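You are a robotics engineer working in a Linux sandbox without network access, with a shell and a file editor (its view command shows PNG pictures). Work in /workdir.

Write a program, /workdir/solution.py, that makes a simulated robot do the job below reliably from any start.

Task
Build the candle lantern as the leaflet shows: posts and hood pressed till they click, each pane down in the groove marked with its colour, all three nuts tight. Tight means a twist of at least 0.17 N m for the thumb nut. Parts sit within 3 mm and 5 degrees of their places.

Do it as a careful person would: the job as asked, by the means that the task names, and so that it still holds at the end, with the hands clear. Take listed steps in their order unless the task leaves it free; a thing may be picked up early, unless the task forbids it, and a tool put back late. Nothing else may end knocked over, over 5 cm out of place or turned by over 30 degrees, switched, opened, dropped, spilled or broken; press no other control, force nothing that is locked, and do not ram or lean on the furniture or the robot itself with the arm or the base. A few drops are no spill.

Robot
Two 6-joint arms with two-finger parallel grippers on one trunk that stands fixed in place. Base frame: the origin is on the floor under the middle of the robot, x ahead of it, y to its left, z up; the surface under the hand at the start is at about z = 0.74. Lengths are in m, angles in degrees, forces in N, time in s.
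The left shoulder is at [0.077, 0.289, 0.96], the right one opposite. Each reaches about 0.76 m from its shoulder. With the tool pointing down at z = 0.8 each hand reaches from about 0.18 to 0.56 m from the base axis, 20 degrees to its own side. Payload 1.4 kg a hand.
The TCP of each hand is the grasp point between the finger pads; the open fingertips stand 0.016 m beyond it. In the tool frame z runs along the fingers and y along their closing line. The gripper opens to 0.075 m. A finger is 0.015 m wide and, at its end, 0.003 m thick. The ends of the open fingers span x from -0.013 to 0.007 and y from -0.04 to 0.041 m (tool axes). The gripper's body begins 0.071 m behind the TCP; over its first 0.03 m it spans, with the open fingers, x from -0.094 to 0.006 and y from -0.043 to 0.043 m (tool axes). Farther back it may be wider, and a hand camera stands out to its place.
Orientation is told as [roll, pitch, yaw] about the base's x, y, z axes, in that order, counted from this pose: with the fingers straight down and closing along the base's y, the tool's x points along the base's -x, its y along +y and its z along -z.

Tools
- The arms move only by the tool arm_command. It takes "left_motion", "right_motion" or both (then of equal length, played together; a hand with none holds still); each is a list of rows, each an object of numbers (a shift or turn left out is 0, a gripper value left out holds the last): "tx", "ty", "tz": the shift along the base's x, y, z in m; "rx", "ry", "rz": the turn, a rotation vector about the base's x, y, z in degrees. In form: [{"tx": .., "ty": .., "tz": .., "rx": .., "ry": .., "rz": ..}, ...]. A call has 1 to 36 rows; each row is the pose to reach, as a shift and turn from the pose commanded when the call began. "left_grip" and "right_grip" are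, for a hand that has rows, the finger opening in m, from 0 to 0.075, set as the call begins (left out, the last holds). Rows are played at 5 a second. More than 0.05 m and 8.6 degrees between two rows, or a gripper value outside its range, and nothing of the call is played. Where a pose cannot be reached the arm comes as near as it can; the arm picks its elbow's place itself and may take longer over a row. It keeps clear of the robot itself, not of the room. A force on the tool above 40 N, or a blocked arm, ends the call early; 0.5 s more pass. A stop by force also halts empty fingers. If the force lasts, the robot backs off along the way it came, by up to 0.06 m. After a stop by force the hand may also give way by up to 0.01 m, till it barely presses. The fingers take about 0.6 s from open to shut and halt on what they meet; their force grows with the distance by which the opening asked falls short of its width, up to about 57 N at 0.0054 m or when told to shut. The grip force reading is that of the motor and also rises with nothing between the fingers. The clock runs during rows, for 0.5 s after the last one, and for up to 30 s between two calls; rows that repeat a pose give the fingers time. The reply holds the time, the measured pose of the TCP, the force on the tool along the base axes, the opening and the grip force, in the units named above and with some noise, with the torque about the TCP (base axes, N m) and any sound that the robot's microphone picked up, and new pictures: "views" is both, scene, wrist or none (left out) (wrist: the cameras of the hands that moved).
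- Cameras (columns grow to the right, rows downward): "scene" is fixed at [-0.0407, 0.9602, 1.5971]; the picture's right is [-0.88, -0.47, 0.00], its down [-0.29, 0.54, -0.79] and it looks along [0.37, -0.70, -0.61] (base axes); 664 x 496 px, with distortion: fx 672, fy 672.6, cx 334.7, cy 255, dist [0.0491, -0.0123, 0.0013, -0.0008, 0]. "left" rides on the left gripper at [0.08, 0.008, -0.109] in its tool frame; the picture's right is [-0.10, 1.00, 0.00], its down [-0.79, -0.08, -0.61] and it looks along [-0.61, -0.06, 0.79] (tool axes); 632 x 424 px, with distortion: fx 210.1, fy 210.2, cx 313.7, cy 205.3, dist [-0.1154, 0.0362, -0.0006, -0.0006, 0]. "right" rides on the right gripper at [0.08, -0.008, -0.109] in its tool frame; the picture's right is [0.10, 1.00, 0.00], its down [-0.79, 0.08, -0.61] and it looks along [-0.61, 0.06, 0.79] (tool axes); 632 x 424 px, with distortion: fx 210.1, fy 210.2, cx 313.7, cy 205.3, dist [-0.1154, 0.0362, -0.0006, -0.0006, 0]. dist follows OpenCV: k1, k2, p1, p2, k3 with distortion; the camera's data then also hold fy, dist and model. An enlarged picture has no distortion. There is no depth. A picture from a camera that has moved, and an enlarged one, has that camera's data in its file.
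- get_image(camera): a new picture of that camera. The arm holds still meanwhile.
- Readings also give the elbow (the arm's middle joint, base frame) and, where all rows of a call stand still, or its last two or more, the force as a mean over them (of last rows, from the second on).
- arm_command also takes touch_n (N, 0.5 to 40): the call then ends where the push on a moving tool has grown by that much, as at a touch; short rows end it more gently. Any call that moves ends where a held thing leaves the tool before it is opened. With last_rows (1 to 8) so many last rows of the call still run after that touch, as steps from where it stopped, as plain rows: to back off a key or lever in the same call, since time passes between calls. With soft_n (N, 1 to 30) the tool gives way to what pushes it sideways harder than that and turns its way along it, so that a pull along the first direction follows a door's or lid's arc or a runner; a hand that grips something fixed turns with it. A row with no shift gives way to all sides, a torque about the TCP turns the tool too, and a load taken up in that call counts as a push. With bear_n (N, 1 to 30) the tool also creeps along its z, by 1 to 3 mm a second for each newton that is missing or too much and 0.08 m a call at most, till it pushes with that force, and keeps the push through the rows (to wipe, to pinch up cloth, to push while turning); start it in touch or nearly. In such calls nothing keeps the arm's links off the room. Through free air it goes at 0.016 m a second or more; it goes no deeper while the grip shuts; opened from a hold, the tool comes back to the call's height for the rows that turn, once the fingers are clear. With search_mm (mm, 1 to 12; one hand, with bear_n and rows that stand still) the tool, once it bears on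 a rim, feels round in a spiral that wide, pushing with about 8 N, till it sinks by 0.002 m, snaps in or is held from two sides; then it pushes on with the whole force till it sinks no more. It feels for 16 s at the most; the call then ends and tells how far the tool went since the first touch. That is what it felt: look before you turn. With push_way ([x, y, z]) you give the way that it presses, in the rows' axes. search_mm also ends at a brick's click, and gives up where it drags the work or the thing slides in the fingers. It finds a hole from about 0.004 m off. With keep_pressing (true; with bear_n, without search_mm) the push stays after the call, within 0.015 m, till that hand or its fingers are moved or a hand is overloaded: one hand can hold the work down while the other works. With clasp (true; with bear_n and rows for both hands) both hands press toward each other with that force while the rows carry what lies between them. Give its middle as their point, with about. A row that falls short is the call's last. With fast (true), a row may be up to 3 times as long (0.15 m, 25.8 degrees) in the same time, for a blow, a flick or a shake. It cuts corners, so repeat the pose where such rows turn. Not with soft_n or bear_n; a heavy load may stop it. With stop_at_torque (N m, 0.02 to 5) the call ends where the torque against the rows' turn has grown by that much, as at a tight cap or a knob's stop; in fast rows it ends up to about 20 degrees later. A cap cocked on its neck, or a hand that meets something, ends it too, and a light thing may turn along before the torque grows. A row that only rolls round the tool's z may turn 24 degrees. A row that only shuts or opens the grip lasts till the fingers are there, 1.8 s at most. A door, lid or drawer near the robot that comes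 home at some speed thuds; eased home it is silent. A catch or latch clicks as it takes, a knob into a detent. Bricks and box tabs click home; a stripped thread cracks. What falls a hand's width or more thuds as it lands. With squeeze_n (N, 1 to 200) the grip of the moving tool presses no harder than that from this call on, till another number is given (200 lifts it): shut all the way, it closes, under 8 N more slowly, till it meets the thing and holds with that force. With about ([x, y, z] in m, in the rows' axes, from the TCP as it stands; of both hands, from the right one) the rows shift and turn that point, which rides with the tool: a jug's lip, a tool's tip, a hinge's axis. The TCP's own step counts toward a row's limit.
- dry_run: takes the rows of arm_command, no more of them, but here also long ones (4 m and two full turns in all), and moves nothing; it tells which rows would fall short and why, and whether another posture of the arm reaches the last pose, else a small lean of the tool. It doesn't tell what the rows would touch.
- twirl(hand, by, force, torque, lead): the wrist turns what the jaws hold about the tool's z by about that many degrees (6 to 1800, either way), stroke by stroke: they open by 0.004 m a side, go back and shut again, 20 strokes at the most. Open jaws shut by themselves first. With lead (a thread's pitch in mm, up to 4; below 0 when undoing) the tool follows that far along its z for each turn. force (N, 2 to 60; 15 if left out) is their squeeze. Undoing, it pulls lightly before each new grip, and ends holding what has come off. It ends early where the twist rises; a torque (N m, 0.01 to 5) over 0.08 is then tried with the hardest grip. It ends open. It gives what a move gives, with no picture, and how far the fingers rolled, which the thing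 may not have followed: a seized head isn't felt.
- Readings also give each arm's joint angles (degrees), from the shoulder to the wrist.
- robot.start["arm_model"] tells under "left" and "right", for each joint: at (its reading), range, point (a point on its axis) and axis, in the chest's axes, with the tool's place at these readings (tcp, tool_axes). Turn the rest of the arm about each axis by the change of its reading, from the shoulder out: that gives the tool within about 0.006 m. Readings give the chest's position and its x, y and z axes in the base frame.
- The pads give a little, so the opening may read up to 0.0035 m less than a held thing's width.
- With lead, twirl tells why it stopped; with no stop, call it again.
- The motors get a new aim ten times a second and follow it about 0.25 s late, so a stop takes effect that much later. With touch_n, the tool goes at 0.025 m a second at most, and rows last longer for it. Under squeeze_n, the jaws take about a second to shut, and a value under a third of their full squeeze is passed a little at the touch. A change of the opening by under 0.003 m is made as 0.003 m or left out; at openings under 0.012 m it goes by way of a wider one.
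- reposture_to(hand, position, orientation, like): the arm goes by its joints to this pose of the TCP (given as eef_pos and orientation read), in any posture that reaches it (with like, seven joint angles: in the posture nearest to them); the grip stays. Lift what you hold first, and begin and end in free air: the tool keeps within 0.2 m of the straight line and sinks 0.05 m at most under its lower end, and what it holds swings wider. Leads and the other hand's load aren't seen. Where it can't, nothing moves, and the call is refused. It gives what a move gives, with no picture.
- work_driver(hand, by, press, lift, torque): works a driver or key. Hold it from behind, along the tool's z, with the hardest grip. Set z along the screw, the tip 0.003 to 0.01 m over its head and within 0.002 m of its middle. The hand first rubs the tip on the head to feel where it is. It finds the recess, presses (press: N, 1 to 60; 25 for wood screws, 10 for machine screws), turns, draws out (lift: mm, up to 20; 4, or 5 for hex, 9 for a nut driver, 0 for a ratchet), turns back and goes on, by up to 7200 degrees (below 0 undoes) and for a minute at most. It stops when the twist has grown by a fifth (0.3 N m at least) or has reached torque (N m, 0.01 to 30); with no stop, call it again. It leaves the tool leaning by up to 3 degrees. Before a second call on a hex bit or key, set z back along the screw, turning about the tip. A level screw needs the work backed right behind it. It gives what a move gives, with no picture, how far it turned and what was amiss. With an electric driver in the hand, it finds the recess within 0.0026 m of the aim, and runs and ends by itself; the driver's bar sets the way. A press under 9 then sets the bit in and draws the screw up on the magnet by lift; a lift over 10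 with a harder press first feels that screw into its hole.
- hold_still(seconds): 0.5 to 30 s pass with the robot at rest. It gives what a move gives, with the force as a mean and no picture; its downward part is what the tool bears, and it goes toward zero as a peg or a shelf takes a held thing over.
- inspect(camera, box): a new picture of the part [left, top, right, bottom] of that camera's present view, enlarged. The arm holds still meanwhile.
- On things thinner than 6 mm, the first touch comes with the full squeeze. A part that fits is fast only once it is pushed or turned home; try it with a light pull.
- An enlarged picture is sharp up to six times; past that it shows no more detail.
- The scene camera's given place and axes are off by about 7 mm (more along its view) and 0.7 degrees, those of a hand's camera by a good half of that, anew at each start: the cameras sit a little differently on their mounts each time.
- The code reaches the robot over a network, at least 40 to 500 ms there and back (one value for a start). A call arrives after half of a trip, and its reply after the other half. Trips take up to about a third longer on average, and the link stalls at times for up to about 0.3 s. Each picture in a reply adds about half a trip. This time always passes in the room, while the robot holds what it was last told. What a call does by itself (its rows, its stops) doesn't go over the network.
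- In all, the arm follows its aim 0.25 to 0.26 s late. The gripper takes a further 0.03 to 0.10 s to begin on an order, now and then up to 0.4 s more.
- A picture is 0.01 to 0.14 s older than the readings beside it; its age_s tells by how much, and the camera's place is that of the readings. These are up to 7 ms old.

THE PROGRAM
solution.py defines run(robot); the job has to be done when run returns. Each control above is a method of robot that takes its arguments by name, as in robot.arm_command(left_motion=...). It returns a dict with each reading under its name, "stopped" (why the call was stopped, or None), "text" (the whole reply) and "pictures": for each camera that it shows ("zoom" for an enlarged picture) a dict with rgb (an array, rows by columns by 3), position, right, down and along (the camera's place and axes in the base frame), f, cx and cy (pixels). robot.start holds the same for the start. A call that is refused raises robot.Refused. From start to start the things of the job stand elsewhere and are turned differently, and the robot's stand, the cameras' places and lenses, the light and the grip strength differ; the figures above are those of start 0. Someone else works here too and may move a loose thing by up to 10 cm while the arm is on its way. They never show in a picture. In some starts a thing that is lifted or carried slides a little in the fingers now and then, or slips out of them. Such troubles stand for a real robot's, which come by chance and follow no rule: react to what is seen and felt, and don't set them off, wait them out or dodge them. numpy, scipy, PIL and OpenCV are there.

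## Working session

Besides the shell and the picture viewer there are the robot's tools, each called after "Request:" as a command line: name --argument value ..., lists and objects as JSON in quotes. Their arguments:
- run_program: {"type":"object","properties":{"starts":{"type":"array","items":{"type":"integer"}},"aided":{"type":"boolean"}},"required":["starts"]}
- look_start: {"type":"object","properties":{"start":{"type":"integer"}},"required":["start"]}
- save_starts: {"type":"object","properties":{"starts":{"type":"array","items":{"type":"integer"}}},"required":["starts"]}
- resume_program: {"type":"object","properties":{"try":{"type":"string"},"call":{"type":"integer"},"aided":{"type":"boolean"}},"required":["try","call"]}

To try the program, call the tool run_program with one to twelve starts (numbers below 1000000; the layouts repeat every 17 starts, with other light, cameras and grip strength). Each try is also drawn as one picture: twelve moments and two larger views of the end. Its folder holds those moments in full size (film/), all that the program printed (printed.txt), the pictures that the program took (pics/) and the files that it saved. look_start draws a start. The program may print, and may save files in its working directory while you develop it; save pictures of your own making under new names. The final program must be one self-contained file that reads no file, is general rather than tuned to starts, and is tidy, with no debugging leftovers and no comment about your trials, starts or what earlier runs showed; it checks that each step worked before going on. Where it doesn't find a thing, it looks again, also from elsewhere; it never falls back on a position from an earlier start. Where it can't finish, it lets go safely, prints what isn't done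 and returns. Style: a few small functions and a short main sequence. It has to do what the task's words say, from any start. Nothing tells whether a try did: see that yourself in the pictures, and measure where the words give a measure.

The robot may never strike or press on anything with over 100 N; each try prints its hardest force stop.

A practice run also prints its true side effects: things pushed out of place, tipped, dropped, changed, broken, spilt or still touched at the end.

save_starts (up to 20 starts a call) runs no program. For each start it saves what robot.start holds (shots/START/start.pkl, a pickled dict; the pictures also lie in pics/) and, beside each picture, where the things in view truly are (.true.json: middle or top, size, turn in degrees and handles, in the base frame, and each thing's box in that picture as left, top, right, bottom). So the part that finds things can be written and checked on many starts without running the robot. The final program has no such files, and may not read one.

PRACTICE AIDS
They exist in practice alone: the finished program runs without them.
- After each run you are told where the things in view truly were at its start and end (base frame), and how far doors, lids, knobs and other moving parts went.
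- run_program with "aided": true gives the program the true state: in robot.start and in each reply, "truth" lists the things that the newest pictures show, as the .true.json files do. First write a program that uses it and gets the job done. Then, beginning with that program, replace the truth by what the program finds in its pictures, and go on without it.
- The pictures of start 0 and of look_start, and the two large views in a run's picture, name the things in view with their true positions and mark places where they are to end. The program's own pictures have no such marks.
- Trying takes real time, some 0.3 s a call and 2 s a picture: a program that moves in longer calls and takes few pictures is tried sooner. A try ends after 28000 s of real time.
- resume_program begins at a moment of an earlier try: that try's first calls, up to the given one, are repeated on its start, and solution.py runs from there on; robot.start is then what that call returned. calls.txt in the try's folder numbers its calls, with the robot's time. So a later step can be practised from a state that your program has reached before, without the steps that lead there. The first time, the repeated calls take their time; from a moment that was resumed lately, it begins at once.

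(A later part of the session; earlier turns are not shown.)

```bash
cd /workdir && cat src/g_plan.py src/h_skills.py
```

```text
# ---------------------------------------------------------------- choosing arms, grips and places

TILTS = (10, 18, 26, 34, 42, 49, 54, 60, 65)
HOVER = 0.01


@dataclass
class Plan:
    """An arm, the tool's place in the part's axes, and the part's places at the start and the end."""
    cost: float
    tilt: float = 90
    arm: Arm = None
    hold: np.ndarray = None
    start: np.ndarray = None
    end: np.ndarray = None


def holding(grip, yaw, tilt):
    """The tool's place in a part's axes: the pads' middle line at the point, their lowest corner at the floor."""
    past = (grip.point[2] - grip.floor - 0.007 * np.sin(tilt * DEGREE)) / np.cos(tilt * DEGREE)
    tool = pointing(grip.point, yaw, tilt) @ pose((0, 0, max(past, 0.004) - 0.016))
    return raised(tool, grip.floor - apply(tool, np.array([0.007, 0, 0.016]))[2])


def holds(kind):
    return [(tilt, holding(kind.grip, yaw, tilt)) for tilt in TILTS for yaw in kind.grip.yaws]


def easiest(arm, places, hold, rise, opening, obstacles):
    """The cost of the place where the hand gets best at a part and can rise with it, and that place."""
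    options, best = [], (np.inf, None)
    for place in places:
        high = arm.solve(raised(place @ hold, rise))
        low = high if high is None else arm.solve(place @ hold)
        if low is not None:
            options.append(((strain(high) + strain(low)) / 2, place, (low, (low + high) / 2, high)))
    for cost, place, postures in sorted(options, key=lambda option: option[0]):
        for posture in postures:
            if cost < best[0]:
                cost += crowding(arm.places(posture), opening, obstacles)
        if cost < best[0]:
            best = cost, place
    return best


def lift_for(thing):
    """How far a thing must go straight up to come free."""
    return 0.034 if not thing.parent or thing.parent.kind is not BASE else thing.kind.mouths[0] + HOVER


def plan(cell, thing, end, rise):
    """The best way to bring a thing to an end, coming down there by rise."""
    kind, best = thing.kind, Plan(np.inf)
    starts, ends = thing.place @ kind.turns(), end @ kind.turns()
    here, there = cell.obstacles(), cell.obstacles([thing])
    if thing.parent in cell.arms:
        hold = inverse(thing.local)
        cost, end = easiest(thing.parent, ends, hold, rise, kind.grip.width + 0.012, there)
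        return Plan(cost, 0, thing.parent, hold, thing.place, end) if cost < np.inf else best
    for (tilt, hold), arm in itertools.product(holds(kind), cell.arms):
        cost = (tilt / 40) ** 2
        if cost < best.cost:
            taking, start = easiest(arm, starts, hold, lift_for(thing), kind.grip.width + 0.02, here)
            if cost + taking < best.cost:
                putting, end = easiest(arm, ends, hold, rise, kind.grip.width + 0.012, there)
                if cost + taking + putting < best.cost:
                    best = Plan(cost + taking + putting, tilt, arm, hold, start, end)
    return best


def free_spots(cell, thing, kept_free=np.zeros((0, 3))):
    """Places on the table with room around them, those in easy reach first."""
    spots = table_spots(0, 2, 0.02)
    spots = spots[(spots[:, 0] > cell.edge + 0.035) & (spots[:, 0] < 0.62) & (abs(spots[:, 1]) < 0.48)]
    room = clearance(spots, np.r_[cell.obstacles([thing]), kept_free]) - np.ptp(thing.skin[:, :2], axis=0).max() / 2
    reach = np.min([norm((spots - arm.shoulder[:3, 3])[:, :2]) for arm in cell.arms], 0)
    costs = abs(reach - 0.37) + 2 * np.maximum(0.05 - room, 0) + 0.15 * norm(spots - thing.middle)
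    costs[room < 0.015] = np.inf
    while costs.min() < np.inf:
        spot = spots[costs.argmin()]
        costs[norm(spots - spot) < 0.05] = np.inf
        yield standing(spot, heading(thing.place[:3, 0]))


def station(cell):
    """Where to build: near the edge between the racks, turned so that the arms reach all the sides."""
    base, choices = cell.lantern, []
    fixed = np.concatenate([t.skin for t in cell.things if t.kind in LANDMARKS and t is not base])
    for x, y in itertools.product(max(cell.edge + 0.08, 0.39) + np.arange(3) * 0.01, np.arange(-0.06, 0.16, 0.005)):
        place = standing((x, y), bearing_to(cell.arms[0], np.array([x, y])) + 72)
        room = clearance(footprint(place), fixed).min()
        choices.append((abs(y - 0.04) + 3 * x + 4 * max(0.022 - room, 0) + (room < 0.004), place))
    return min(choices, key=lambda choice: choice[0])[1]


def footprint(place):
    return np.concatenate([polygon(48, radius, 0) for radius in (0.092, 0.07, 0.045, 0.02)]) + place[:3, 3]


def viewpoint(cell, thing, way, rise):
    """The posture in which the free hand best watches a thing go to the end of its way."""
    watcher, hand = cell.other(way.arm), hand_shape(round(thing.kind.grip.width, 3))
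    hands = [hand.at(raised(way.end @ way.hold, height)) for height in (0, rise, rise + 0.04)]
    obstacles = np.concatenate([cell.obstacles([thing]), way.arm.limbs().skin[::13]] + [h.skin[::3] for h in hands])
    sights = [apply(raised(way.end, height), thing.kind.shape.skin[::9]) for height in (0, rise)]
    point, hiders = (sights[1].mean(0) + cell.lantern.middle) / 2, cell.hiders([thing])
    own_line = unit((way.end @ way.hold @ way.arm.mount - way.end)[:2, 3])
    choices = []
    for yaw, tilt, distance in itertools.product((0, -25, 25, -50, 50), (20, 35, 50), (0.28, 0.33, 0.38)):
        choices.append(aloft(watcher, gazing(point, distance, bearing_to(watcher, point) + yaw, tilt, 18)))

    def cost(angles):
        places = watcher.places(angles)
        eye = (places[-1] @ watcher.mount)[:3, 3]
        blocked = sum(hidden(points, eye, hiders + shape.solids).mean() for points, shape in zip(sights, hands))
        return (0.5 * strain(angles) + 2 * blocked + 2 * (own_line @ unit((eye - way.end[:3, 3])[:2])) ** 2
                + 5 * norm(eye - point) + 3 * crowding(places, WIDE, obstacles, 0.06)
                + 0.3 * abs(angles - watcher.angles).max())

    return min((angles for angles in choices if angles is not None), key=cost)


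# ---------------------------------------------------------------- taking and putting

def rise_by(arm, height):
    arm.glide(ascent(arm, arm.angles)[:2 + int(height / 0.016)])


def press(arm, point, force):
    """Bear down at a point without leaning the hand, unless that asks too much of the wrist."""
    beyond = arm.bearing(arm.angles, point, -force * UP)
    if abs(beyond).max() < 12 * DEGREE:
        aim = arm.aiming(arm.angles) + beyond
        arm.play([*np.linspace(arm.aim, aim, 3 + int(force / 4))[1:], aim])


def grasp(cell, thing, way):
    """Look at a thing from above, go down to it and shut the fingers on it."""
    arm, grip = way.arm, thing.kind.grip
    thing.put(way.start, thing.parent)
    go_alone(cell, arm, ascent(arm, *arm.way([thing.place @ way.hold]))[:5][-1], grip.width + 0.02)
    view = cell.look(arm, thing.skin, 0.012)
    lean = 1.2 if thing.parent else 0.2
    found = cell.fit(thing, [view], joined(blur_of(view, thing.place), doubt(0.003, 0.0005, lean, 1.5)))
    if found.quality < SEEN:
        raise Trouble(f'the {thing.kind.name} is not where it was')
    thing.put(found.place, thing.parent)
    tool = thing.place @ way.hold
    arm.glide(ascent(arm, *arm.way([tool]))[3:0:-1])
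    for _ in range(3):
        arm.move(tool)
        if norm(gap(arm.place, tool)[:3]) < 0.0013:
            break
    arm.grip(0)
    say('grasped', thing.kind.name, arm.opening)  #DEV
    if not arm.grips(thing.kind):
        raise Trouble(f'the fingers missed the {thing.kind.name}')
    arm.relax()
    offset = apply(inverse(arm.place), tool[:3, 3]) * (1, 0, 1)
    thing.put(arm.place @ pose(offset) @ inverse(way.hold), arm)


def take(cell, thing, way):
    if not way.arm:
        raise Trouble(f'no hand can bring the {thing.kind.name} there')
    if thing.parent is not way.arm:
        lift = lift_for(thing)
        grasp(cell, thing, way)
        way.arm.expect_weight(thing.kind.weight)
        way.arm.move(raised(way.arm.place, lift), 0.006)


def release(thing, parent=None):
    arm = thing.parent
    arm.expect_weight(0)
    arm.relax()
    thing.put(thing.place, parent)
    arm.grip(thing.kind.grip.width + 0.012)


def looseness(thing):
    """How far a held thing may have slid and turned between the pads."""
    if thing.kind is BASE:
        return carry(pose(thing.kind.grip.point)) @ doubt(0.002, 0.002, 4, 8)
    return carry(inverse(thing.local)) @ np.diag([0.003, 0.0004, 0.003, 0.006, 0.04, 0.006])


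def see_held(cell, thing, slack=1):
    found = cell.fit(thing, [cell.look(thing.parent, thing.skin, 0.015 * slack)], slack * looseness(thing))
    if found.quality < SEEN:
        raise Trouble(f'the {thing.kind.name} has slipped')
    thing.put(found.place, thing.parent)


def set_down(cell, thing, place):
    """Put a held thing on the table."""
    arm = thing.parent
    see_held(cell, thing)
    travel(cell, arm, *arm.way([raised(place, 0.025) @ inverse(thing.local)]))
    see_held(cell, thing)
    arm.move(raised(place, 0.007) @ inverse(thing.local))
    arm.expect_weight(0)
    arm.move(raised(place, -0.002) @ inverse(thing.local), 0.003, False)
    release(thing)
    thing.put(upright(thing.place))
    rise_by(arm, 0.05)


# ---------------------------------------------------------------- fitting parts to the lantern

def register(cell, view, leads):
    """Make the lantern and a view of it agree, by moving the lantern if the view leads, else the view."""
    lantern = cell.lantern
    spread = joined(blur_of(view, lantern.place), doubt(0.002, 0.001, 0.2, 1))
    found = cell.fit(lantern, [view], spread)
    if found.quality < SEEN:
        return False
    if leads:
        lantern.put(found.place)
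    view.place = lantern.place @ inverse(found.place) @ view.place
    cover = np.linalg.inv(found.firmness + np.linalg.inv(spread @ spread.T))
    view.blur = carry(lantern.place) @ joined(np.linalg.cholesky(cover), doubt(0.0001, 0.0001, 0.02, 0.02))
    return True


def measure(cell, arm, thing):
    """Find a thing's place at the lantern with both hands' cameras, in the frame of the working arm."""
    points = np.r_[cell.lantern.skin[::5], thing.skin[::5]]
    views = [cell.look(camera, points, 0.006) for camera in (arm, cell.other(arm)) if not parked(camera)]
    views = [view for view in views if register(cell, view, view.camera is arm)]
    if not views:
        raise Trouble('the lantern is not where it was')
    spread = looseness(thing) if thing.parent is views[0].camera else doubt(0.003, 0.003, 2, 2)
    firm, slid = (cell.fit(thing, views, joined(share * spread, carry(inverse(thing.place)) @ views[0].blur))
                  for share in (0.25, 1.3))
    found = slid if slid.quality > firm.quality + 0.08 else firm
    if found.quality < SEEN:
        raise Trouble(f'the {thing.kind.name} is not where it should be')
    thing.put(found.place, thing.parent)


def off_seat(cell, thing, seat):
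    """How far a thing is from its seat: sideways, in height, and in degrees."""
    miss = gap(cell.lantern.place @ seat, thing.place)
    say('    off', (miss[:3] * 1e3).round(1), (miss[3:] / DEGREE).round(1))  #DEV
    return norm(miss[:2]), miss[2], norm(miss[3:6 if thing.kind.period else 5]) / DEGREE


def lower_to(cell, thing, seat, height, step=0.006, free=True):
    thing.parent.move(raised(cell.lantern.place @ seat, height) @ inverse(thing.local), step, free)


def enter(cell, thing, seat, mouth):
    """Line a held thing up above a mouth and lower it in; where it stands on the rim, try again."""
    for attempt in range(4):
        for height in (0.008, 0.004, 0.006, 0.003, 0.003):
            lower_to(cell, thing, seat, mouth + height, free=mouth == thing.kind.mouths[0])
            measure(cell, thing.parent, thing)
            aside, _, degrees = off_seat(cell, thing, seat)
            if aside < 0.0011 and degrees < 1.2 and height < 0.007:
                break
        lower_to(cell, thing, seat, max(mouth - 0.007, -0.002), 0.003, False)
        if off_seat(cell, thing, seat)[1] < mouth - 0.003:
            return
        measure(cell, thing.parent, thing)
        if off_seat(cell, thing, seat)[1] < mouth - 0.004:
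            return
        say('RIM', thing.kind.name, mouth)  #DEV
    raise Trouble(f'the {thing.kind.name} does not go in')


def push_home(cell, thing, seat):
    """Lower a thing to its seat and press it lightly, or ever harder till it clicks."""
    arm = thing.parent
    lower_to(cell, thing, seat, -0.002, 0.008, False)
    off_seat(cell, thing, seat)  #DEV
    point, arm.clicked = apply(thing.place, np.array(thing.kind.grip.point)), False
    for force in (12, 15, 18, 21, 25, 29) if thing.kind.clicks else (5,):
        if not arm.clicked:
            press(arm, point, force)
            say('    pressed', force)  #DEV
    off_seat(cell, thing, seat)  #DEV


def insert(cell, thing, way):
    """Take a thing, lower it into the seat at the end of its way, and see that it stays there."""
    take(cell, thing, way)
    kind, arm, lantern = thing.kind, way.arm, cell.lantern
    seat, rise = inverse(lantern.place) @ way.end, kind.mouths[0] + HOVER
    travel(cell, arm, *arm.way([raised(way.end, rise) @ inverse(thing.local)]))
    travel(cell, cell.other(arm), viewpoint(cell, thing, way, rise), WIDE)
    measure(cell, arm, thing)
    off_seat(cell, thing, seat)  #DEV
    for mouth in kind.mouths:
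        enter(cell, thing, seat, mouth)
    push_home(cell, thing, seat)
    thing.done = kind.clicks and arm.clicked
    release(thing)
    rise_by(arm, 0.03)
    if not thing.done:
        measure(cell, arm, thing)
        aside, height, degrees = off_seat(cell, thing, seat)
        say('SEATED', kind.name, (1e3 * gap(lantern.place @ seat, thing.place)[:3]).round(1), '%.1f' % degrees)  #DEV
        if aside > 0.005 or degrees > 5 or height > (0.0015 if kind.clicks else 0.0055):
            raise Trouble(f'the {kind.name} does not sit in its place')
    thing.put(lantern.place @ seat, lantern)
    lantern.put(upright(lantern.place))


# ---------------------------------------------------------------- screwing the nuts down

NUT_OPENING = NUT.grip.width + 0.012
TIGHT = 0.27


def stroke(cell, arm, nut, hold):
    """The longest run of postures, 8 degrees apart, in which a hand can turn a nut clockwise."""
    obstacles, runs = cell.obstacles([nut]), [[]]
    for angle in range(0, 720, 8):
        angles = arm.solve(raised(nut.place, 0.001) @ turned(-angle) @ hold)
        if angles is not None and strain(angles) < 2.5 and crowding(arm.places(angles), NUT_OPENING, obstacles) < 1:
            runs[-1].append(angles)
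        else:
            runs.append([])
    return max(runs, key=len)


def turn(arm, path, force=0):
    """Turn a nut along a path, bearing lightly on it.  Returns the twist against the turn."""
    aims = [aim + arm.bearing(angles, arm.place[:3, 3], -force * UP) for aim, angles in zip(arm.leading(path)[0], path)]
    arm.play(aims + aims[-1:] * 2)
    say('    turn', len(path), arm.reply[arm.name + '_ft_torque'], arm.reply[arm.name + '_wrist_force'], arm.opening, ((path[-1] - arm.angles) / DEGREE).round(1))  #DEV
    return arm.reply[arm.name + '_ft_torque'][2]


def tighten(arm, path, idle):
    """Turn a nut in small steps with the hardest grip, if it resists.  Returns whether it is tight."""
    arm.grip(0)
    twists = []
    for start, end in zip(path, path[1:]):
        for angles in ((start + end) / 2, end):
            twists.append(turn(arm, [angles]) - idle)
            if len(twists) > 2 and not 0.06 < np.mean(twists[-2:]) < TIGHT - 0.02:
                return twists[-1] > 0.2
    return np.mean(twists[-2:]) > 0.22


def reach_nut(cell, nut):
    """Put the open hand that can turn it farthest around a nut.  Returns the arm and its stroke."""
    choices = [(arm, holding(NUT.grip, 0, tilt), tilt) for arm in cell.arms for tilt in (10, 18, 26)]
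    arm, hold, _ = max(choices, key=lambda choice: len(stroke(cell, choice[0], nut, choice[1])) - choice[2] / 4)
    path = stroke(cell, arm, nut, hold)
    say('STROKE', arm.name, _, len(path))  #DEV
    if len(path) < 10:
        raise Trouble('no hand can turn the nut')
    go_alone(cell, arm, ascent(arm, path[len(path) // 2])[:3][-1], NUT_OPENING)
    register(cell, cell.look(arm, cell.lantern.skin, 0.006), True)
    path = stroke(cell, arm, nut, hold)
    arm.glide(ascent(arm, path[len(path) // 2])[1::-1])
    return arm, path


def screw_down(cell, nut, seat):
    """Run a nut down with a grip so light that it slips once the nut is home, then tighten it."""
    nut.local = seat
    arm, path = reach_nut(cell, nut)
    idle, degrees, at = [], 0, len(path) // 2
    while degrees < 3600:
        arm.glide(path[at::-1], free=False)
        arm.grip(0, 8)
        if not arm.grips(NUT):
            raise Trouble('the fingers missed the nut')
        nearly = degrees > 1700
        at = len(path) - (6 if nearly else 1)
        idle.append(turn(arm, path[:at + 1], 0 if nearly else 1))
        degrees += 8 * at
        if nearly and tighten(arm, path[at:], np.median(idle)):
            break
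        arm.relax()
        arm.grip(NUT_OPENING)
    else:
        raise Trouble('the nut does not get tight')
    arm.relax()
    arm.grip(NUT_OPENING)
    rise_by(arm, 0.03)
    measure(cell, arm, nut)
    height, nut.local = off_seat(cell, nut, seat)[1], seat
    cell.lantern.put(upright(cell.lantern.place))
    say('TIGHT after', degrees, 'height %.1f' % (1e3 * height))  #DEV
    if height > 0.003:
        raise Trouble('the nut is stuck on its rod')
```

```bash
cd /workdir && cat src/w_main.py src/y_dev.py src/z_exp.py; cat dev/replay.py dev/fv.py dev/ed.py dev/t1.py dev/world.py
```

```text
# ---------------------------------------------------------------- after a mishap

def free_hands(cell):
    """Open a hand that holds nothing, and draw both hands up."""
    for arm in cell.arms:
        for thing in arm.children[:]:
            if thing.done or not arm.grips(thing.kind):
                thing.put(thing.place)
                arm.expect_weight(0)
        if arm.shut and not arm.children:
            arm.grip(arm.opening + 0.012)
        if not parked(arm):
            rise_by(arm, 0.04 + sum(sum(thing.kind.mouths[:1]) for thing in arm.children))


def recover(cell, thing):
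    """Find out where the lantern is, and the thing that was being worked with."""
    lantern, (rack, local) = cell.lantern, thing.home
    if thing.parent in cell.arms:
        see_held(cell, thing, 4)
    if not lantern.parent:
        find_again(cell, lantern)
    if thing.parent not in cell.arms and thing is not lantern and not thing.done:
        nooks = [(lantern, lantern.place @ seat) for seat in open_seats(cell, thing.kind)]
        if norm((thing.place - lantern.place)[:2, 3]) < 0.085:
            nooks.append((lantern, thing.place))
        if rack:
            find_again(cell, rack)
            nooks.append((rack, rack.place @ local))
        find_again(cell, thing, nooks)


def persist(step, cell, *arguments):
    """Do a step; after a mishap get the hands clear, take stock and try again."""
    for attempt in range(5):
        try:
            if attempt:
                free_hands(cell)
            if attempt and arguments:
                recover(cell, arguments[0])
            return step(cell, *arguments)
        except Trouble as trouble:
            print('Mishap:', trouble)
            mishap(cell, *arguments[:1])  #DEV
    raise Trouble('too many mishaps')


def withdraw(cell):
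    """Put down what the hands hold, and take them out of the way."""
    with contextlib.suppress(Trouble):
        free_hands(cell)
    for arm in cell.arms:
        for thing in arm.children[:]:
            with contextlib.suppress(Trouble):
                move_aside(cell, thing)
    for arm in cell.arms:
        with contextlib.suppress(Trouble):
            park(cell, arm)


# ---------------------------------------------------------------- the job

def move_aside(cell, thing, kept_free=np.zeros((0, 3))):
    """Put a loose thing down at a free spot in easy reach."""
    ways = [plan(cell, thing, spot, 0.02) for spot in itertools.islice(free_spots(cell, thing, kept_free), 3)]
    way = min(ways, key=lambda way: way.cost, default=Plan(np.inf))
    say('ASIDE', thing.kind.name, [round(w.cost, 2) for w in ways], way.tilt, way.arm and way.end[:2, 3])  #DEV
    take(cell, thing, way)
    set_down(cell, thing, way.end)


def carry_base(cell, base, goal):
    way = plan(cell, base, goal, 0.025)
    say('BASE WAY', way.cost, way.tilt, way.arm and way.arm.name, goal[:2, 3])  #DEV
    take(cell, base, way)
    set_down(cell, base, way.end)
    for view in close_views(cell, base):
        found = cell.fit(base, [view], joined(blur_of(view, base.place), doubt(0.006, 0.0005, 0.1, 5)))
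        if found.quality > SURE:
            return base.put(upright(found.place))
    raise Trouble('the base is not where it was put')


def set_up_base(cell):
    """Clear the place where both hands can work on the lantern, and put the base there."""
    goal = station(cell)
    for thing in cell.things:
        if thing.kind in LOOSE and clearance(thing.skin, footprint(goal)).min() < 0.02:
            persist(move_aside, cell, thing, footprint(goal))
    persist(carry_base, cell, cell.lantern, goal)
    persist(read_marks, cell, cell.lantern)
    persist(read_panes, cell, *cell.all(PANE_RACK))


def open_seats(cell, kind):
    """The seats that still lack their part, the farthest from the left arm first."""
    taken = [child.local[:3, 3] for child in cell.lantern.children if child.kind is kind and child.done]
    seats = [seat for seat in SEATS.get(kind, ()) if all(norm(seat[:3, 3] - place) > 0.01 for place in taken)]
    return sorted(seats, key=lambda seat: -norm((cell.lantern.place @ seat - cell.arms[0].shoulder)[:3, 3]))


def part_for(cell, kind, seat):
    """The nearest loose part that suits a seat."""
    parts = [thing for thing in cell.all(kind) if not thing.done]
    if kind is PANE:
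        parts = [pane for pane in parts if pane.orange == cell.marks[round(heading(seat[:3, 3])) % 360]]
    return min(parts, key=lambda thing: norm((thing.place - cell.lantern.place @ seat)[:3, 3]))


def plan_to(cell, thing, seat):
    return plan(cell, thing, cell.lantern.place @ seat, thing.kind.mouths[0] + HOVER)


def pass_over(cell, pane, seat):
    """Stand a pane in a slot from which the other hand can take it to its own."""
    place, parent, options = pane.place, pane.parent, []
    for slot in open_seats(cell, PANE):
        first = plan_to(cell, pane, slot)
        pane.put(cell.lantern.place @ slot)
        options.append((first.cost + plan_to(cell, pane, seat).cost, first))
        pane.put(place, parent)
    insert(cell, pane, min(options, key=lambda option: option[0])[1])


def bring(cell, thing, seat):
    """Bring a part to its seat; by way of another place, if one grip does not serve."""
    way = plan_to(cell, thing, seat)
    say('PLAN', thing.kind.name, way.cost, way.tilt)  #DEV
    if way.tilt > {HOOD: 26, CUP: 42, CANDLE: 42, NUT: 42, PANE: 42}.get(thing.kind, 50):
        if thing.kind is PANE:
            pass_over(cell, thing, seat)
        elif not thing.home[0]:
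            move_aside(cell, thing)
        way = plan_to(cell, thing, seat)
    say('WAY', thing.kind.name, way.cost, way.arm and way.arm.name, way.tilt)  #DEV
    insert(cell, thing, way)


def install(cell, thing, seat):
    on_rod = thing.kind is NUT and thing.parent is cell.lantern and norm((thing.local - seat)[:2, 3]) < 0.005
    if not (thing.done or on_rod):
        bring(cell, thing, seat)
    if thing.kind is NUT:
        screw_down(cell, thing, raised(seat, -THREAD))
    thing.done = True


def run(robot):
    cell = Cell(robot)
    try:
        persist(survey, cell)
        set_up_base(cell)
        for kind in SEATS:
            for seat in open_seats(cell, kind):
                persist(install, cell, part_for(cell, kind, seat), seat)
    except Trouble as trouble:
        undone = [kind.name for kind in SEATS if sum(thing.done for thing in cell.all(kind)) < len(SEATS[kind])]
        print(f'The lantern is unfinished ({trouble}). Not done:', ', '.join(undone))
    withdraw(cell)


# ---- development harness (not in the final program)
import pickle, time, os, sys, traceback
np.set_printoptions(precision=4, suppress=True, linewidth=200)
cv2.setNumThreads(1)
class Dev: log=None; n=0; pics=0; fits=0; t=0; out='.'; stop=()
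def say(*a):
    if Dev.log is None: Dev.log=open(Dev.out+'/log.txt','w',buffering=1)
    print(f'[c{Dev.n} {Dev.t:.0f}s cpu{time.process_time():.0f}]',*a,file=Dev.log)
class Tap:
    def __init__(s,robot):
        s.robot,s.start,s.Refused=robot,robot.start,robot.Refused;s.f=open('tape.pkl','wb');s.dump(('start',{},robot.start))
    def dump(s,x):
        name,k,r=x;r=dict(r);r['pictures']={c:{**p,'rgb':cv2.imencode('.png',p['rgb'],[cv2.IMWRITE_PNG_COMPRESSION,1])[1]} for c,p in r.get('pictures',{}).items()}
        pickle.dump((name,k,r),s.f);s.f.flush()
    def __getattr__(s,name):
        if name.startswith('__'): raise AttributeError(name)
        def call(**k):
            Dev.n+=1;r=getattr(s.robot,name)(**k);s.dump((name,k,r));Dev.t=r.get('time_s',Dev.t)
            extra=[l for l in r.get('text','').split('\n') if not l.startswith(('left_','right_','chest','time_s')) and l.strip() and 'allow a turn' not in l]
            if name!='inspect' and extra: say('   TEXT',extra)
            return r
        return call
def overlay(view,shape,place,hiders,guess=None):
    im=(np.sqrt(view.light)**.8*255).astype('u1')
    for T,c in ((guess,(80,80,255)),(place,None)):
        if T is None: continue
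        o=Outline(view,shape,T,hiders)
        if len(o.points):
            for u,w in zip(o.drawn(T)[0],o.measure(T,1)[2]): cv2.circle(im,tuple(np.round(u*16).astype(int).tolist()),10,c or ((0,255,0) if w>.3 else (255,0,0)),-1,cv2.LINE_AA,4)
    return im if view.camera.name=='scene' else im[::-1,::-1]
_fit=fit
def fit(views,shape,guess,spread,hiders=()):
    f=_fit(views,shape,guess,spread,hiders);Dev.fits+=1;fr=sys._getframe(1)
    thing=fr.f_locals.get('thing');who=fr.f_code.co_name
    while who in('fit','<listcomp>','<genexpr>'): fr=fr.f_back;who=fr.f_code.co_name;thing=thing or fr.f_locals.get('thing')
    d=guess[:3,:3]@gap(guess,f.place).reshape(2,3).T
    say(f'  fit#{Dev.fits} {who} {thing.kind.name if thing else ""} {"+".join(v.camera.name for v in views)} q={f.quality:.2f} at',f.place[:3,3].round(4),'d',(d[:,0]*1e3).round(1),(d[:,1]/DEGREE).round(1))
    os.makedirs(Dev.out+'/fits',exist_ok=True)
    cv2.imwrite(f'{Dev.out}/fits/{Dev.fits:03d}.jpg',np.hstack([cv2.resize(overlay(v,shape,f.place,hiders),(632,421)) for v in views])[...,::-1],[cv2.IMWRITE_JPEG_QUALITY,88])
    return f
def dump_cell(cell,name):
    keep=[(c,c.robot,c.lens) for c in (cell.scene,*cell.arms)];kinds=[(t,t.kind) for t in cell.things]
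    for c,_,l in keep: c.robot=None;c.lens={**l,'rgb':l['rgb'][...,:0]}
    class P(pickle.Pickler):
        def persistent_id(s,o):
            if isinstance(o,Kind): return ('kind',o.name)
            if isinstance(o,type) and o.__name__ in('Cell','Arm','Camera','Thing','Sighting'): return ('class',o.__name__)
    P(open(f'{Dev.out}/{name}.cell','wb')).dump(cell)
    for c,r,l in keep: c.robot=r;c.lens=l
def load_cell(path,robot=None):
    class U(pickle.Unpickler):
        def persistent_load(s,p): return globals()[p[1]] if p[0]=='class' else next(k for k in globals().values() if isinstance(k,Kind) and k.name==p[1])
    cell=U(open(path,'rb')).load()
    for c in (cell.scene,*cell.arms): c.robot=robot
    return cell
def checkpoint(cell,name):
    dump_cell(cell,f'ck{Dev.n:04d}');say('CHECKPOINT',Dev.n,name)
    if name in Dev.stop: raise SystemExit
def begin(robot):
    "cell from scratch, or from the checkpoint that tmp/resume.txt names"
    if robot.start['time_s']==0: return None
    run,n=open('/workdir/tmp/resume.txt').read().split();Dev.n=int(n)
    cell=load_cell(f'/workdir/runs/{run}/ck{Dev.n:04d}.cell',robot)
    for a in cell.arms: a.read(robot.start)
    return cell
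def dump_any(obj,cell,path):
    keep=[(c,c.robot,c.lens) for c in (cell.scene,*cell.arms)]
    for c,_,l in keep: c.robot=None;c.lens={**l,'rgb':l['rgb'][...,:0]}
    class P(pickle.Pickler):
        def persistent_id(s,o):
            if isinstance(o,Kind): return ('kind',o.name)
            if isinstance(o,type) and o.__name__ in('Cell','Arm','Camera','Thing','Sighting','View','Solid','Shape','Fit'): return ('class',o.__name__)
    P(open(path,'wb')).dump(obj)
    for c,r,l in keep: c.robot=r;c.lens=l
def load_any(path):
    class U(pickle.Unpickler):
        def persistent_load(s,p): return globals()[p[1]] if p[0]=='class' else next(k for k in globals().values() if isinstance(k,Kind) and k.name==p[1])
    return U(open(path,'rb')).load()
def mishap(cell,thing=None):
    say('MISHAP',thing and (thing.kind.name,getattr(thing.parent,'name',None),thing.place[:3,3].round(3)),repr(sys.exc_info()[1]),[f.name for f in traceback.extract_tb(sys.exc_info()[2])],[(a.name,a.opening) for a in cell.arms])
    dump_cell(cell,f'mh{Dev.n:04d}')
    if thing: cv2.imwrite(f'{Dev.out}/mh{Dev.n:04d}.jpg',np.sqrt(cell.scene.look(standing(thing.place[:3,3])[:3,3]+.06*UP,.17).light)[...,::-1]*255)
def run(robot):
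    robot=Tap(robot);Dev.stop=open('/workdir/tmp/stop.txt').read().split()
    cell=None;fails=0
    try:
        cell=begin(robot)
        if not cell:
            cell=Cell(robot);persist(survey,cell);cell.ready=False
            for t in cell.things:
                if not t.parent: say(t.kind.name,t.place[:3,3],round(heading(t.place[:3,0]),1))
            checkpoint(cell,'survey')
        if not cell.ready:
            set_up_base(cell);cell.ready=True;checkpoint(cell,'base')
        for kind in SEATS:
            for seat in open_seats(cell, kind):
                thing=part_for(cell, kind, seat)
                try: persist(install, cell, thing, seat)
                except Trouble:
                    say('GAVE UP',kind.name);print('GAVE UP',kind.name);withdraw(cell);thing.done=True;fails+=1
                    if fails>2 or any(a.children for a in cell.arms): raise
                checkpoint(cell,kind.name)
        withdraw(cell);say('FINISHED',fails)
        cv2.imwrite('end.jpg',np.sqrt(cell.scene.look(cell.lantern.skin,.03).light)[...,::-1]*255)
    except SystemExit: pass
    except Exception:
        say(traceback.format_exc());cell and dump_cell(cell,'crash');print(traceback.format_exc()[-200:])
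"""replay(run): run that run's own solution against its tape; hooks may be set on the namespace"""
import pickle,cv2,os,sys,numpy as np
class Replay:
    class Refused(Exception): pass
    def __init__(s,d):
        s.f=open(f'/workdir/runs/{d}/tape.pkl','rb');s.start=s.next()[2]
    def next(s):
        n,k,r=pickle.load(s.f)
        for p in r.get('pictures',{}).values(): p['rgb']=cv2.imdecode(p['rgb'],1)
        return n,k,r
    def __getattr__(s,name):
        if name.startswith('__'): raise AttributeError(name)
        def call(**k):
            n,kk,r=s.next();assert n==name,(n,name);return r
        return call
def replay(d,hook=None):
    os.makedirs('/workdir/tmp/rp',exist_ok=True);os.chdir('/workdir/tmp/rp')
    import types;m=types.ModuleType('sol');sys.modules['sol']=m
    exec(compile(open(f'/workdir/runs/{d}/solution.py').read(),'sol','exec'),m.__dict__)
    m.Tap.dump=lambda s,x:None
    if hook: hook(m)
    m.run(Replay(d));return m
class Stop(BaseException): pass
def module(d):
    os.makedirs('/workdir/tmp/rp',exist_ok=True);os.chdir('/workdir/tmp/rp')
    import types;m=types.ModuleType('sol');sys.modules['sol']=m
    exec(compile(open(f'/workdir/runs/{d}/solution.py' if d else '/workdir/dev/lib.py').read(),'sol','exec'),m.__dict__)
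    m.Tap.dump=lambda s,x:None
    return m
def at(d,name,m=None):
    "module and cell at a checkpoint ('ck0434' or 'mh0448'), with the tape going on from there"
    m=m or module(d);r=Replay(d);n=int(name[2:])
    for _ in range(n): pickle.load(r.f)
    m.Dev.n=n
    return m,m.load_cell(f'/workdir/runs/{d}/{name}.cell',m.Tap(r))
def calls(d,a=0,b=10**9):
    f=open(f'/workdir/runs/{d}/tape.pkl','rb');n=0
    try:
        while n<=b:
            x=pickle.load(f)
            if n>=a: yield (n,*x)
            n+=1
    except EOFError: pass
import sys,cv2,vis
# fv.py rundir cols scale n1 n2 ...
d,cols,scale=sys.argv[1],int(sys.argv[2]),float(sys.argv[3]);ns=[n for a in sys.argv[4:] for n in (range(int(a.split('-')[0]),int(a.split('-')[-1])+1))]
vis.sheet([cv2.imread(f'/workdir/runs/{d}/fits/{n:03d}.jpg')[...,::-1] for n in ns],'a.png',cols,scale,ns)
def sub(path,a,b,n=1):
    path='/workdir/src/'+path;s=open(path).read()
    assert a in s,(path,a)
    open(path,'w').write(s.replace(a,b,n))
def cut(path,a,b,new):
    "replace from marker a up to (not including) marker b"
    path='/workdir/src/'+path;s=open(path).read();i=s.index(a);j=s.index(b,i+1) if b else len(s)
    open(path,'w').write(s[:i]+new+s[j:])
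from replay import *
m,cell=at('019_start2','ck0434')
g=m.Arm.glide
def glide(arm,path,opening=None,free=True):
    if m.Dev.n in(443,444):
        aims,lead=arm.leading(path)
        print('lags',arm.lags[:24].reshape(4,6).round(4),arm.lags[-1])
        for a,b in zip(path,aims):
            T=arm.places(a)[-1];f=T@arm.children[0].local
            print(T[:3,3].round(3),f[:3,3].round(3),(f[:3,2]).round(2),(a/m.DEGREE).round(0),((b-a)/m.DEGREE).round(1))
    g(arm,path,opening,free)
    if m.Dev.n==445: print(arm.reply['text']);raise Stop
m.Arm.glide=glide
print(cell.lantern.place[:3,3],cell.all(m.PANE_RACK)[0].place[:3,3])
try: m.install(cell,cell.all(m.FRAME)[0],m.SEATS[m.FRAME][0])
except Stop: pass
from lib import *
import lib,json
class R:
    def __init__(s,k): s.start=pickle.load(open(f'/workdir/shots/{k}/start.pkl','rb'))
    def reposture_to(s,**k): return s.start
    def inspect(s,camera,box):
        p=s.start['pictures'][camera];K=np.array([[p['f'],0,p['cx']],[0,p['f'],p['cy']],[0,0,1]])
        return dict(pictures=dict(zoom={**p,'rgb':cv2.undistort(p['rgb'],K,np.array(p['dist']))}))
Dev.out='/workdir/tmp'
def world(k):
    cell=Cell(R(k));T={}
    for c in ('scene','left','right'):
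        for t in json.load(open(f'/workdir/shots/{k}/pics/000_{c}.true.json'))['things']: T[t['name'],tuple(t['centre'])]=t
    g=lambda n:[t for (m,_),t in T.items() if n in m]
    for n,kind,off in (('lantern base',BASE,0),('copper roof',ROOF,0),('slotted frame',FRAME,0),('candle cup',CUP,0),('lantern candle',CANDLE,0),('thumb nut',NUT,0)):
        for t in g(n): cell.things.append(Thing(kind,standing(t['centre'],t['yaw']+off)))
    P=np.array([t['centre'] for t in g('pane')]);assert len(P)==6
    cell.things+=new_thing(PANE_RACK,standing(P.mean(0),g('pane')[0]['yaw']+90)).family()
    S=np.array([t['centre'] for t in g('sleeve')]);yaw=g('sleeve')[0]['yaw']+90;assert len(S)==3
    cell.things+=new_thing(POST_RACK,standing(S.mean(0),yaw)@pose((0,1.5*PITCH,0))).family()
    find_edge(cell,[cell.look(c,np.array([.4,0,.74]),1) for c in (cell.scene,*cell.arms)])
    return cell
if __name__=='__main__':
  for k in range(17):
    try: c=world(k)
    except AssertionError: print(k,'?');continue
    sk=lambda kind:apply(c.all(kind)[0].place,kind.shape.skin)
    a,b=sk(PANE_RACK),sk(POST_RACK)
    print(k,'edge %.3f'%c.edge,'gap y %.3f %.3f'%(b[:,1].max(),a[:,1].min()),'rack x',a[a[:,1].argmin(),0].round(2),b[b[:,1].argmax(),0].round(2),*[(n.name,c.all(n)[0].place[:2,3].round(2).tolist()) for n in (BASE,ROOF,FRAME,CUP,CANDLE) if c.all(n)])
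```

```bash
cd /workdir/runs && ls | tail -15 && ls 019_start11 && cat 019_start11/printed.txt | head -30; for s in 4 8 11 6; do echo == $s; grep -n "pop" 019_start$s/log.txt; done; sed -n 1,5p 019_start11/calls.txt
```

```text
016_start9
017_start3
018_start3
019_start0
019_start1
019_start10
019_start11
019_start12
019_start13
019_start2
019_start4
019_start6
019_start7
019_start8
019_start9
calls.txt
ck0098.cell
ck0156.cell
ck0191.cell
ck0220.cell
ck0246.cell
ck0272.cell
ck0308.cell
ck0375.cell
ck0410.cell
ck0439.cell
ck0483.cell
ck0559.cell
ck0595.cell
ck0631.cell
ck0664.cell
ck0714.cell
ck0756.cell
ck0782.cell
ck0902.cell
ck1032.cell
ck1141.cell
ck1205.cell
end.jpg
film
film.png
fits
log.txt
pics
printed.txt
solution.py
tape.pkl
[ WARN:0@4785.821] global loadsave.cpp:1063 imwrite_ Unsupported depth image for selected encoder is fallbacked to CV_8U.
== 4
1576:[c943 1722s cpu182]    TEXT ['heard: pop']
== 8
1954:[c907 1565s cpu174]    TEXT ['heard: pop', 'stops so far: 4']
== 11
1508:[c894 1595s cpu181]    TEXT ['heard: pop']
1640:[c1006 1860s cpu193]    TEXT ['heard: pop']
== 6
1 0.9 s reposture_to
2 1.9 s reposture_to
3 6.4 s arm_command
4 9.4 s arm_command
5 9.6 s inspect
```

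```bash
cd /workdir/runs && awk '/\[c8[6-9][0-9] |\[c90[0-5] /' 019_start11/log.txt | cut -c1-230
```

```text
[c861 1501s cpu181]     turn 28 [0.05, -0.1, 0.04] [-4.2, -1.7, -0.6] 0.0246 [-0.   0.1 -0.   0.  -0.2 -0.2]
[c864 1510s cpu181]     glide right miss [-0.03 -0.01  0.18 -0.09  0.15  0.4 ] lead [ 0.4  0.9 -1.   1.  -1.   1. ] mm [ 0.5 -0.4  0.9] w 0.00
[c866 1519s cpu181]     turn 28 [0.0, -0.07, 0.09] [-1.4, -0.4, -0.9] 0.0246 [-0.1  0.1 -0.1  0.2 -0.1 -0.2]
[c869 1528s cpu181]     glide right miss [ 0.1   0.06  0.33 -0.08  0.08  0.24] lead [ 0.4  0.5 -1.   1.  -1.   1. ] mm [ 2.1 -0.9  2.1] w 0.00
[c871 1537s cpu181]     turn 28 [0.04, -0.11, 0.01] [-4.0, -1.6, 0.6] 0.0246 [-0.1  0.1  0.1  0.  -0.1 -0.2]
[c874 1546s cpu181]     glide right miss [ 0.09 -0.21  0.45 -0.28  0.08  0.46] lead [ 0.4  0.9 -1.   1.  -1.   1. ] mm [ 1.5 -1.2  0.8] w 0.00
[c876 1554s cpu181]     turn 23 [0.05, -0.03, -0.02] [-1.5, -0.6, -2.6] 0.0242 [-0.1  0.2 -0.3  0.3  0.1 -0.1]
[c878 1556s cpu181]     turn 1 [0.08, -0.18, 0.06] [-4.1, -2.0, 0.4] 0.0238 [-0.2  0.  -0.1  0.3  0.1 -0.5]
[c879 1558s cpu181]     turn 1 [0.15, -0.21, 0.02] [-3.2, -2.8, -0.1] 0.0238 [-0.1 -0.1  0.   0.   0.1  0.1]
[c880 1559s cpu181]     turn 1 [0.17, -0.13, 0.09] [-1.5, -1.3, 0.1] 0.0238 [-0.1 -0.   0.1  0.   0.1 -0.1]
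[c883 1567s cpu181]     glide right miss [-0.01  0.29  0.54 -0.53  0.09  0.14] lead [ 0.4 -0.1 -1.   1.  -1.   1. ] mm [ 0.7 -0.2  4.5] w 0.00
[c885 1575s cpu181]     turn 23 [0.06, -0.04, 0.05] [-2.1, -1.4, 0.2] 0.0242 [-0.1  0.4  0.2 -0.2  0.  -0.2]
[c887 1577s cpu181]     turn 1 [-0.22, 0.04, 0.09] [-0.9, 0.3, 3.7] 0.0234 [-0.1  0.3  0.2 -0.2 -0.1 -0.7]
[c888 1578s cpu181]     turn 1 [-0.26, 0.07, 0.04] [1.9, 2.4, 4.7] 0.0234 [-0.1  0.3  0.2 -0.2 -0.  -0.4]
[c889 1580s cpu181]     turn 1 [-0.24, 0.04, 0.06] [-0.4, 0.4, 3.9] 0.0234 [-0.1  0.4  0.1 -0.1  0.  -0.4]
[c892 1587s cpu181]     glide right miss [ 0.08 -0.09  0.1   0.06  0.05  0.49] lead [ 0.4  1.  -1.   1.  -1.   1. ] mm [ 1.3 -1.2  0. ] w 0.00
[c894 1595s cpu181]    TEXT ['heard: pop']
[c894 1595s cpu181]     turn 23 [0.02, -0.01, 0.07] [-0.6, 0.1, -1.4] 0.0246 [-0.1  0.2 -0.3  0.3  0.1 -0.2]
[c896 1598s cpu181]     turn 1 [-0.21, 0.11, 0.27] [-2.5, -1.4, -1.2] 0.0238 [-0.1  0.  -0.2  0.5 -0.  -1.6]
[c897 1599s cpu181]    TEXT ['heard: snap']
[c897 1599s cpu181]     turn 1 [0.13, -0.08, 0.33] [-2.9, -1.7, 0.0] 0.0238 [-0.1  0.  -0.2  0.5  0.  -1.6]
[c898 1600s cpu181]     turn 1 [0.18, -0.1, 0.33] [-3.1, -1.8, -0.4] 0.0238 [-0.1 -0.2  0.2  0.2  0.  -2. ]
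[c901 1604s cpu181]     glide right miss [-0.03 -0.05  0.09 -0.13  0.02 -0.06] lead [-0.3 -1.  -1.   1.  -0.3 -0.1] mm [-0.7  0.4 -0.3] w 0.00
[c902 1604s cpu181]   fit#638 register base right q=0.70 at [0.3864 0.0441 0.7399] d [ 2.1 -0.4 -0.3] [-0.1 -0.5  0.1]
[c902 1604s cpu181]   fit#639 measure nut right q=0.75 at [ 0.3923 -0.0306  0.8773] d [ 0.3 -0.2 -0.3] [0.1 0.2 0. ]
[c902 1604s cpu181]   fit#640 measure nut right q=0.78 at [ 0.3927 -0.0312  0.876 ] d [ 0.8 -0.8 -1.6] [-0.4  1.5  0. ]
[c902 1604s cpu181]     off [ 0.2  0.3 -0.3] [-0.2  0.1  0. ]
[c902 1604s cpu181] TIGHT after 2256 height -0.3
[c902 1604s cpu181] CHECKPOINT 902 nut
[c902 1604s cpu182] PLAN nut 0.2096088565095578 18
[c902 1604s cpu182] WAY nut 0.2096088565095578 left 18
[c902 1604s cpu182] travel right cost 0.00 rows 20 of 1
[c903 1610s cpu182]     glide right miss [-0.21 -0.08  0.21 -0.15  0.31  0.35] lead [-1. -1.  1.  1.  1.  1.] mm [1.1 0.6 0.5] w 0.00
[c903 1610s cpu183] travel left cost 0.15 rows 30 of 6
[c904 1618s cpu183]     glide left miss [ 0.12 -0.37  0.84 -0.72  0.12 -0.33] lead [-1.   1.   1.  -1.  -0.5  1. ] mm [-1.9 -1.4  0.9] w 0.00
[c905 1618s cpu183]   fit#641 grasp nut left q=0.48 at [ 0.3311 -0.1592  0.738 ] d [ 1.5 -0.9 -2. ] [0.2 0.1 0. ]
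```

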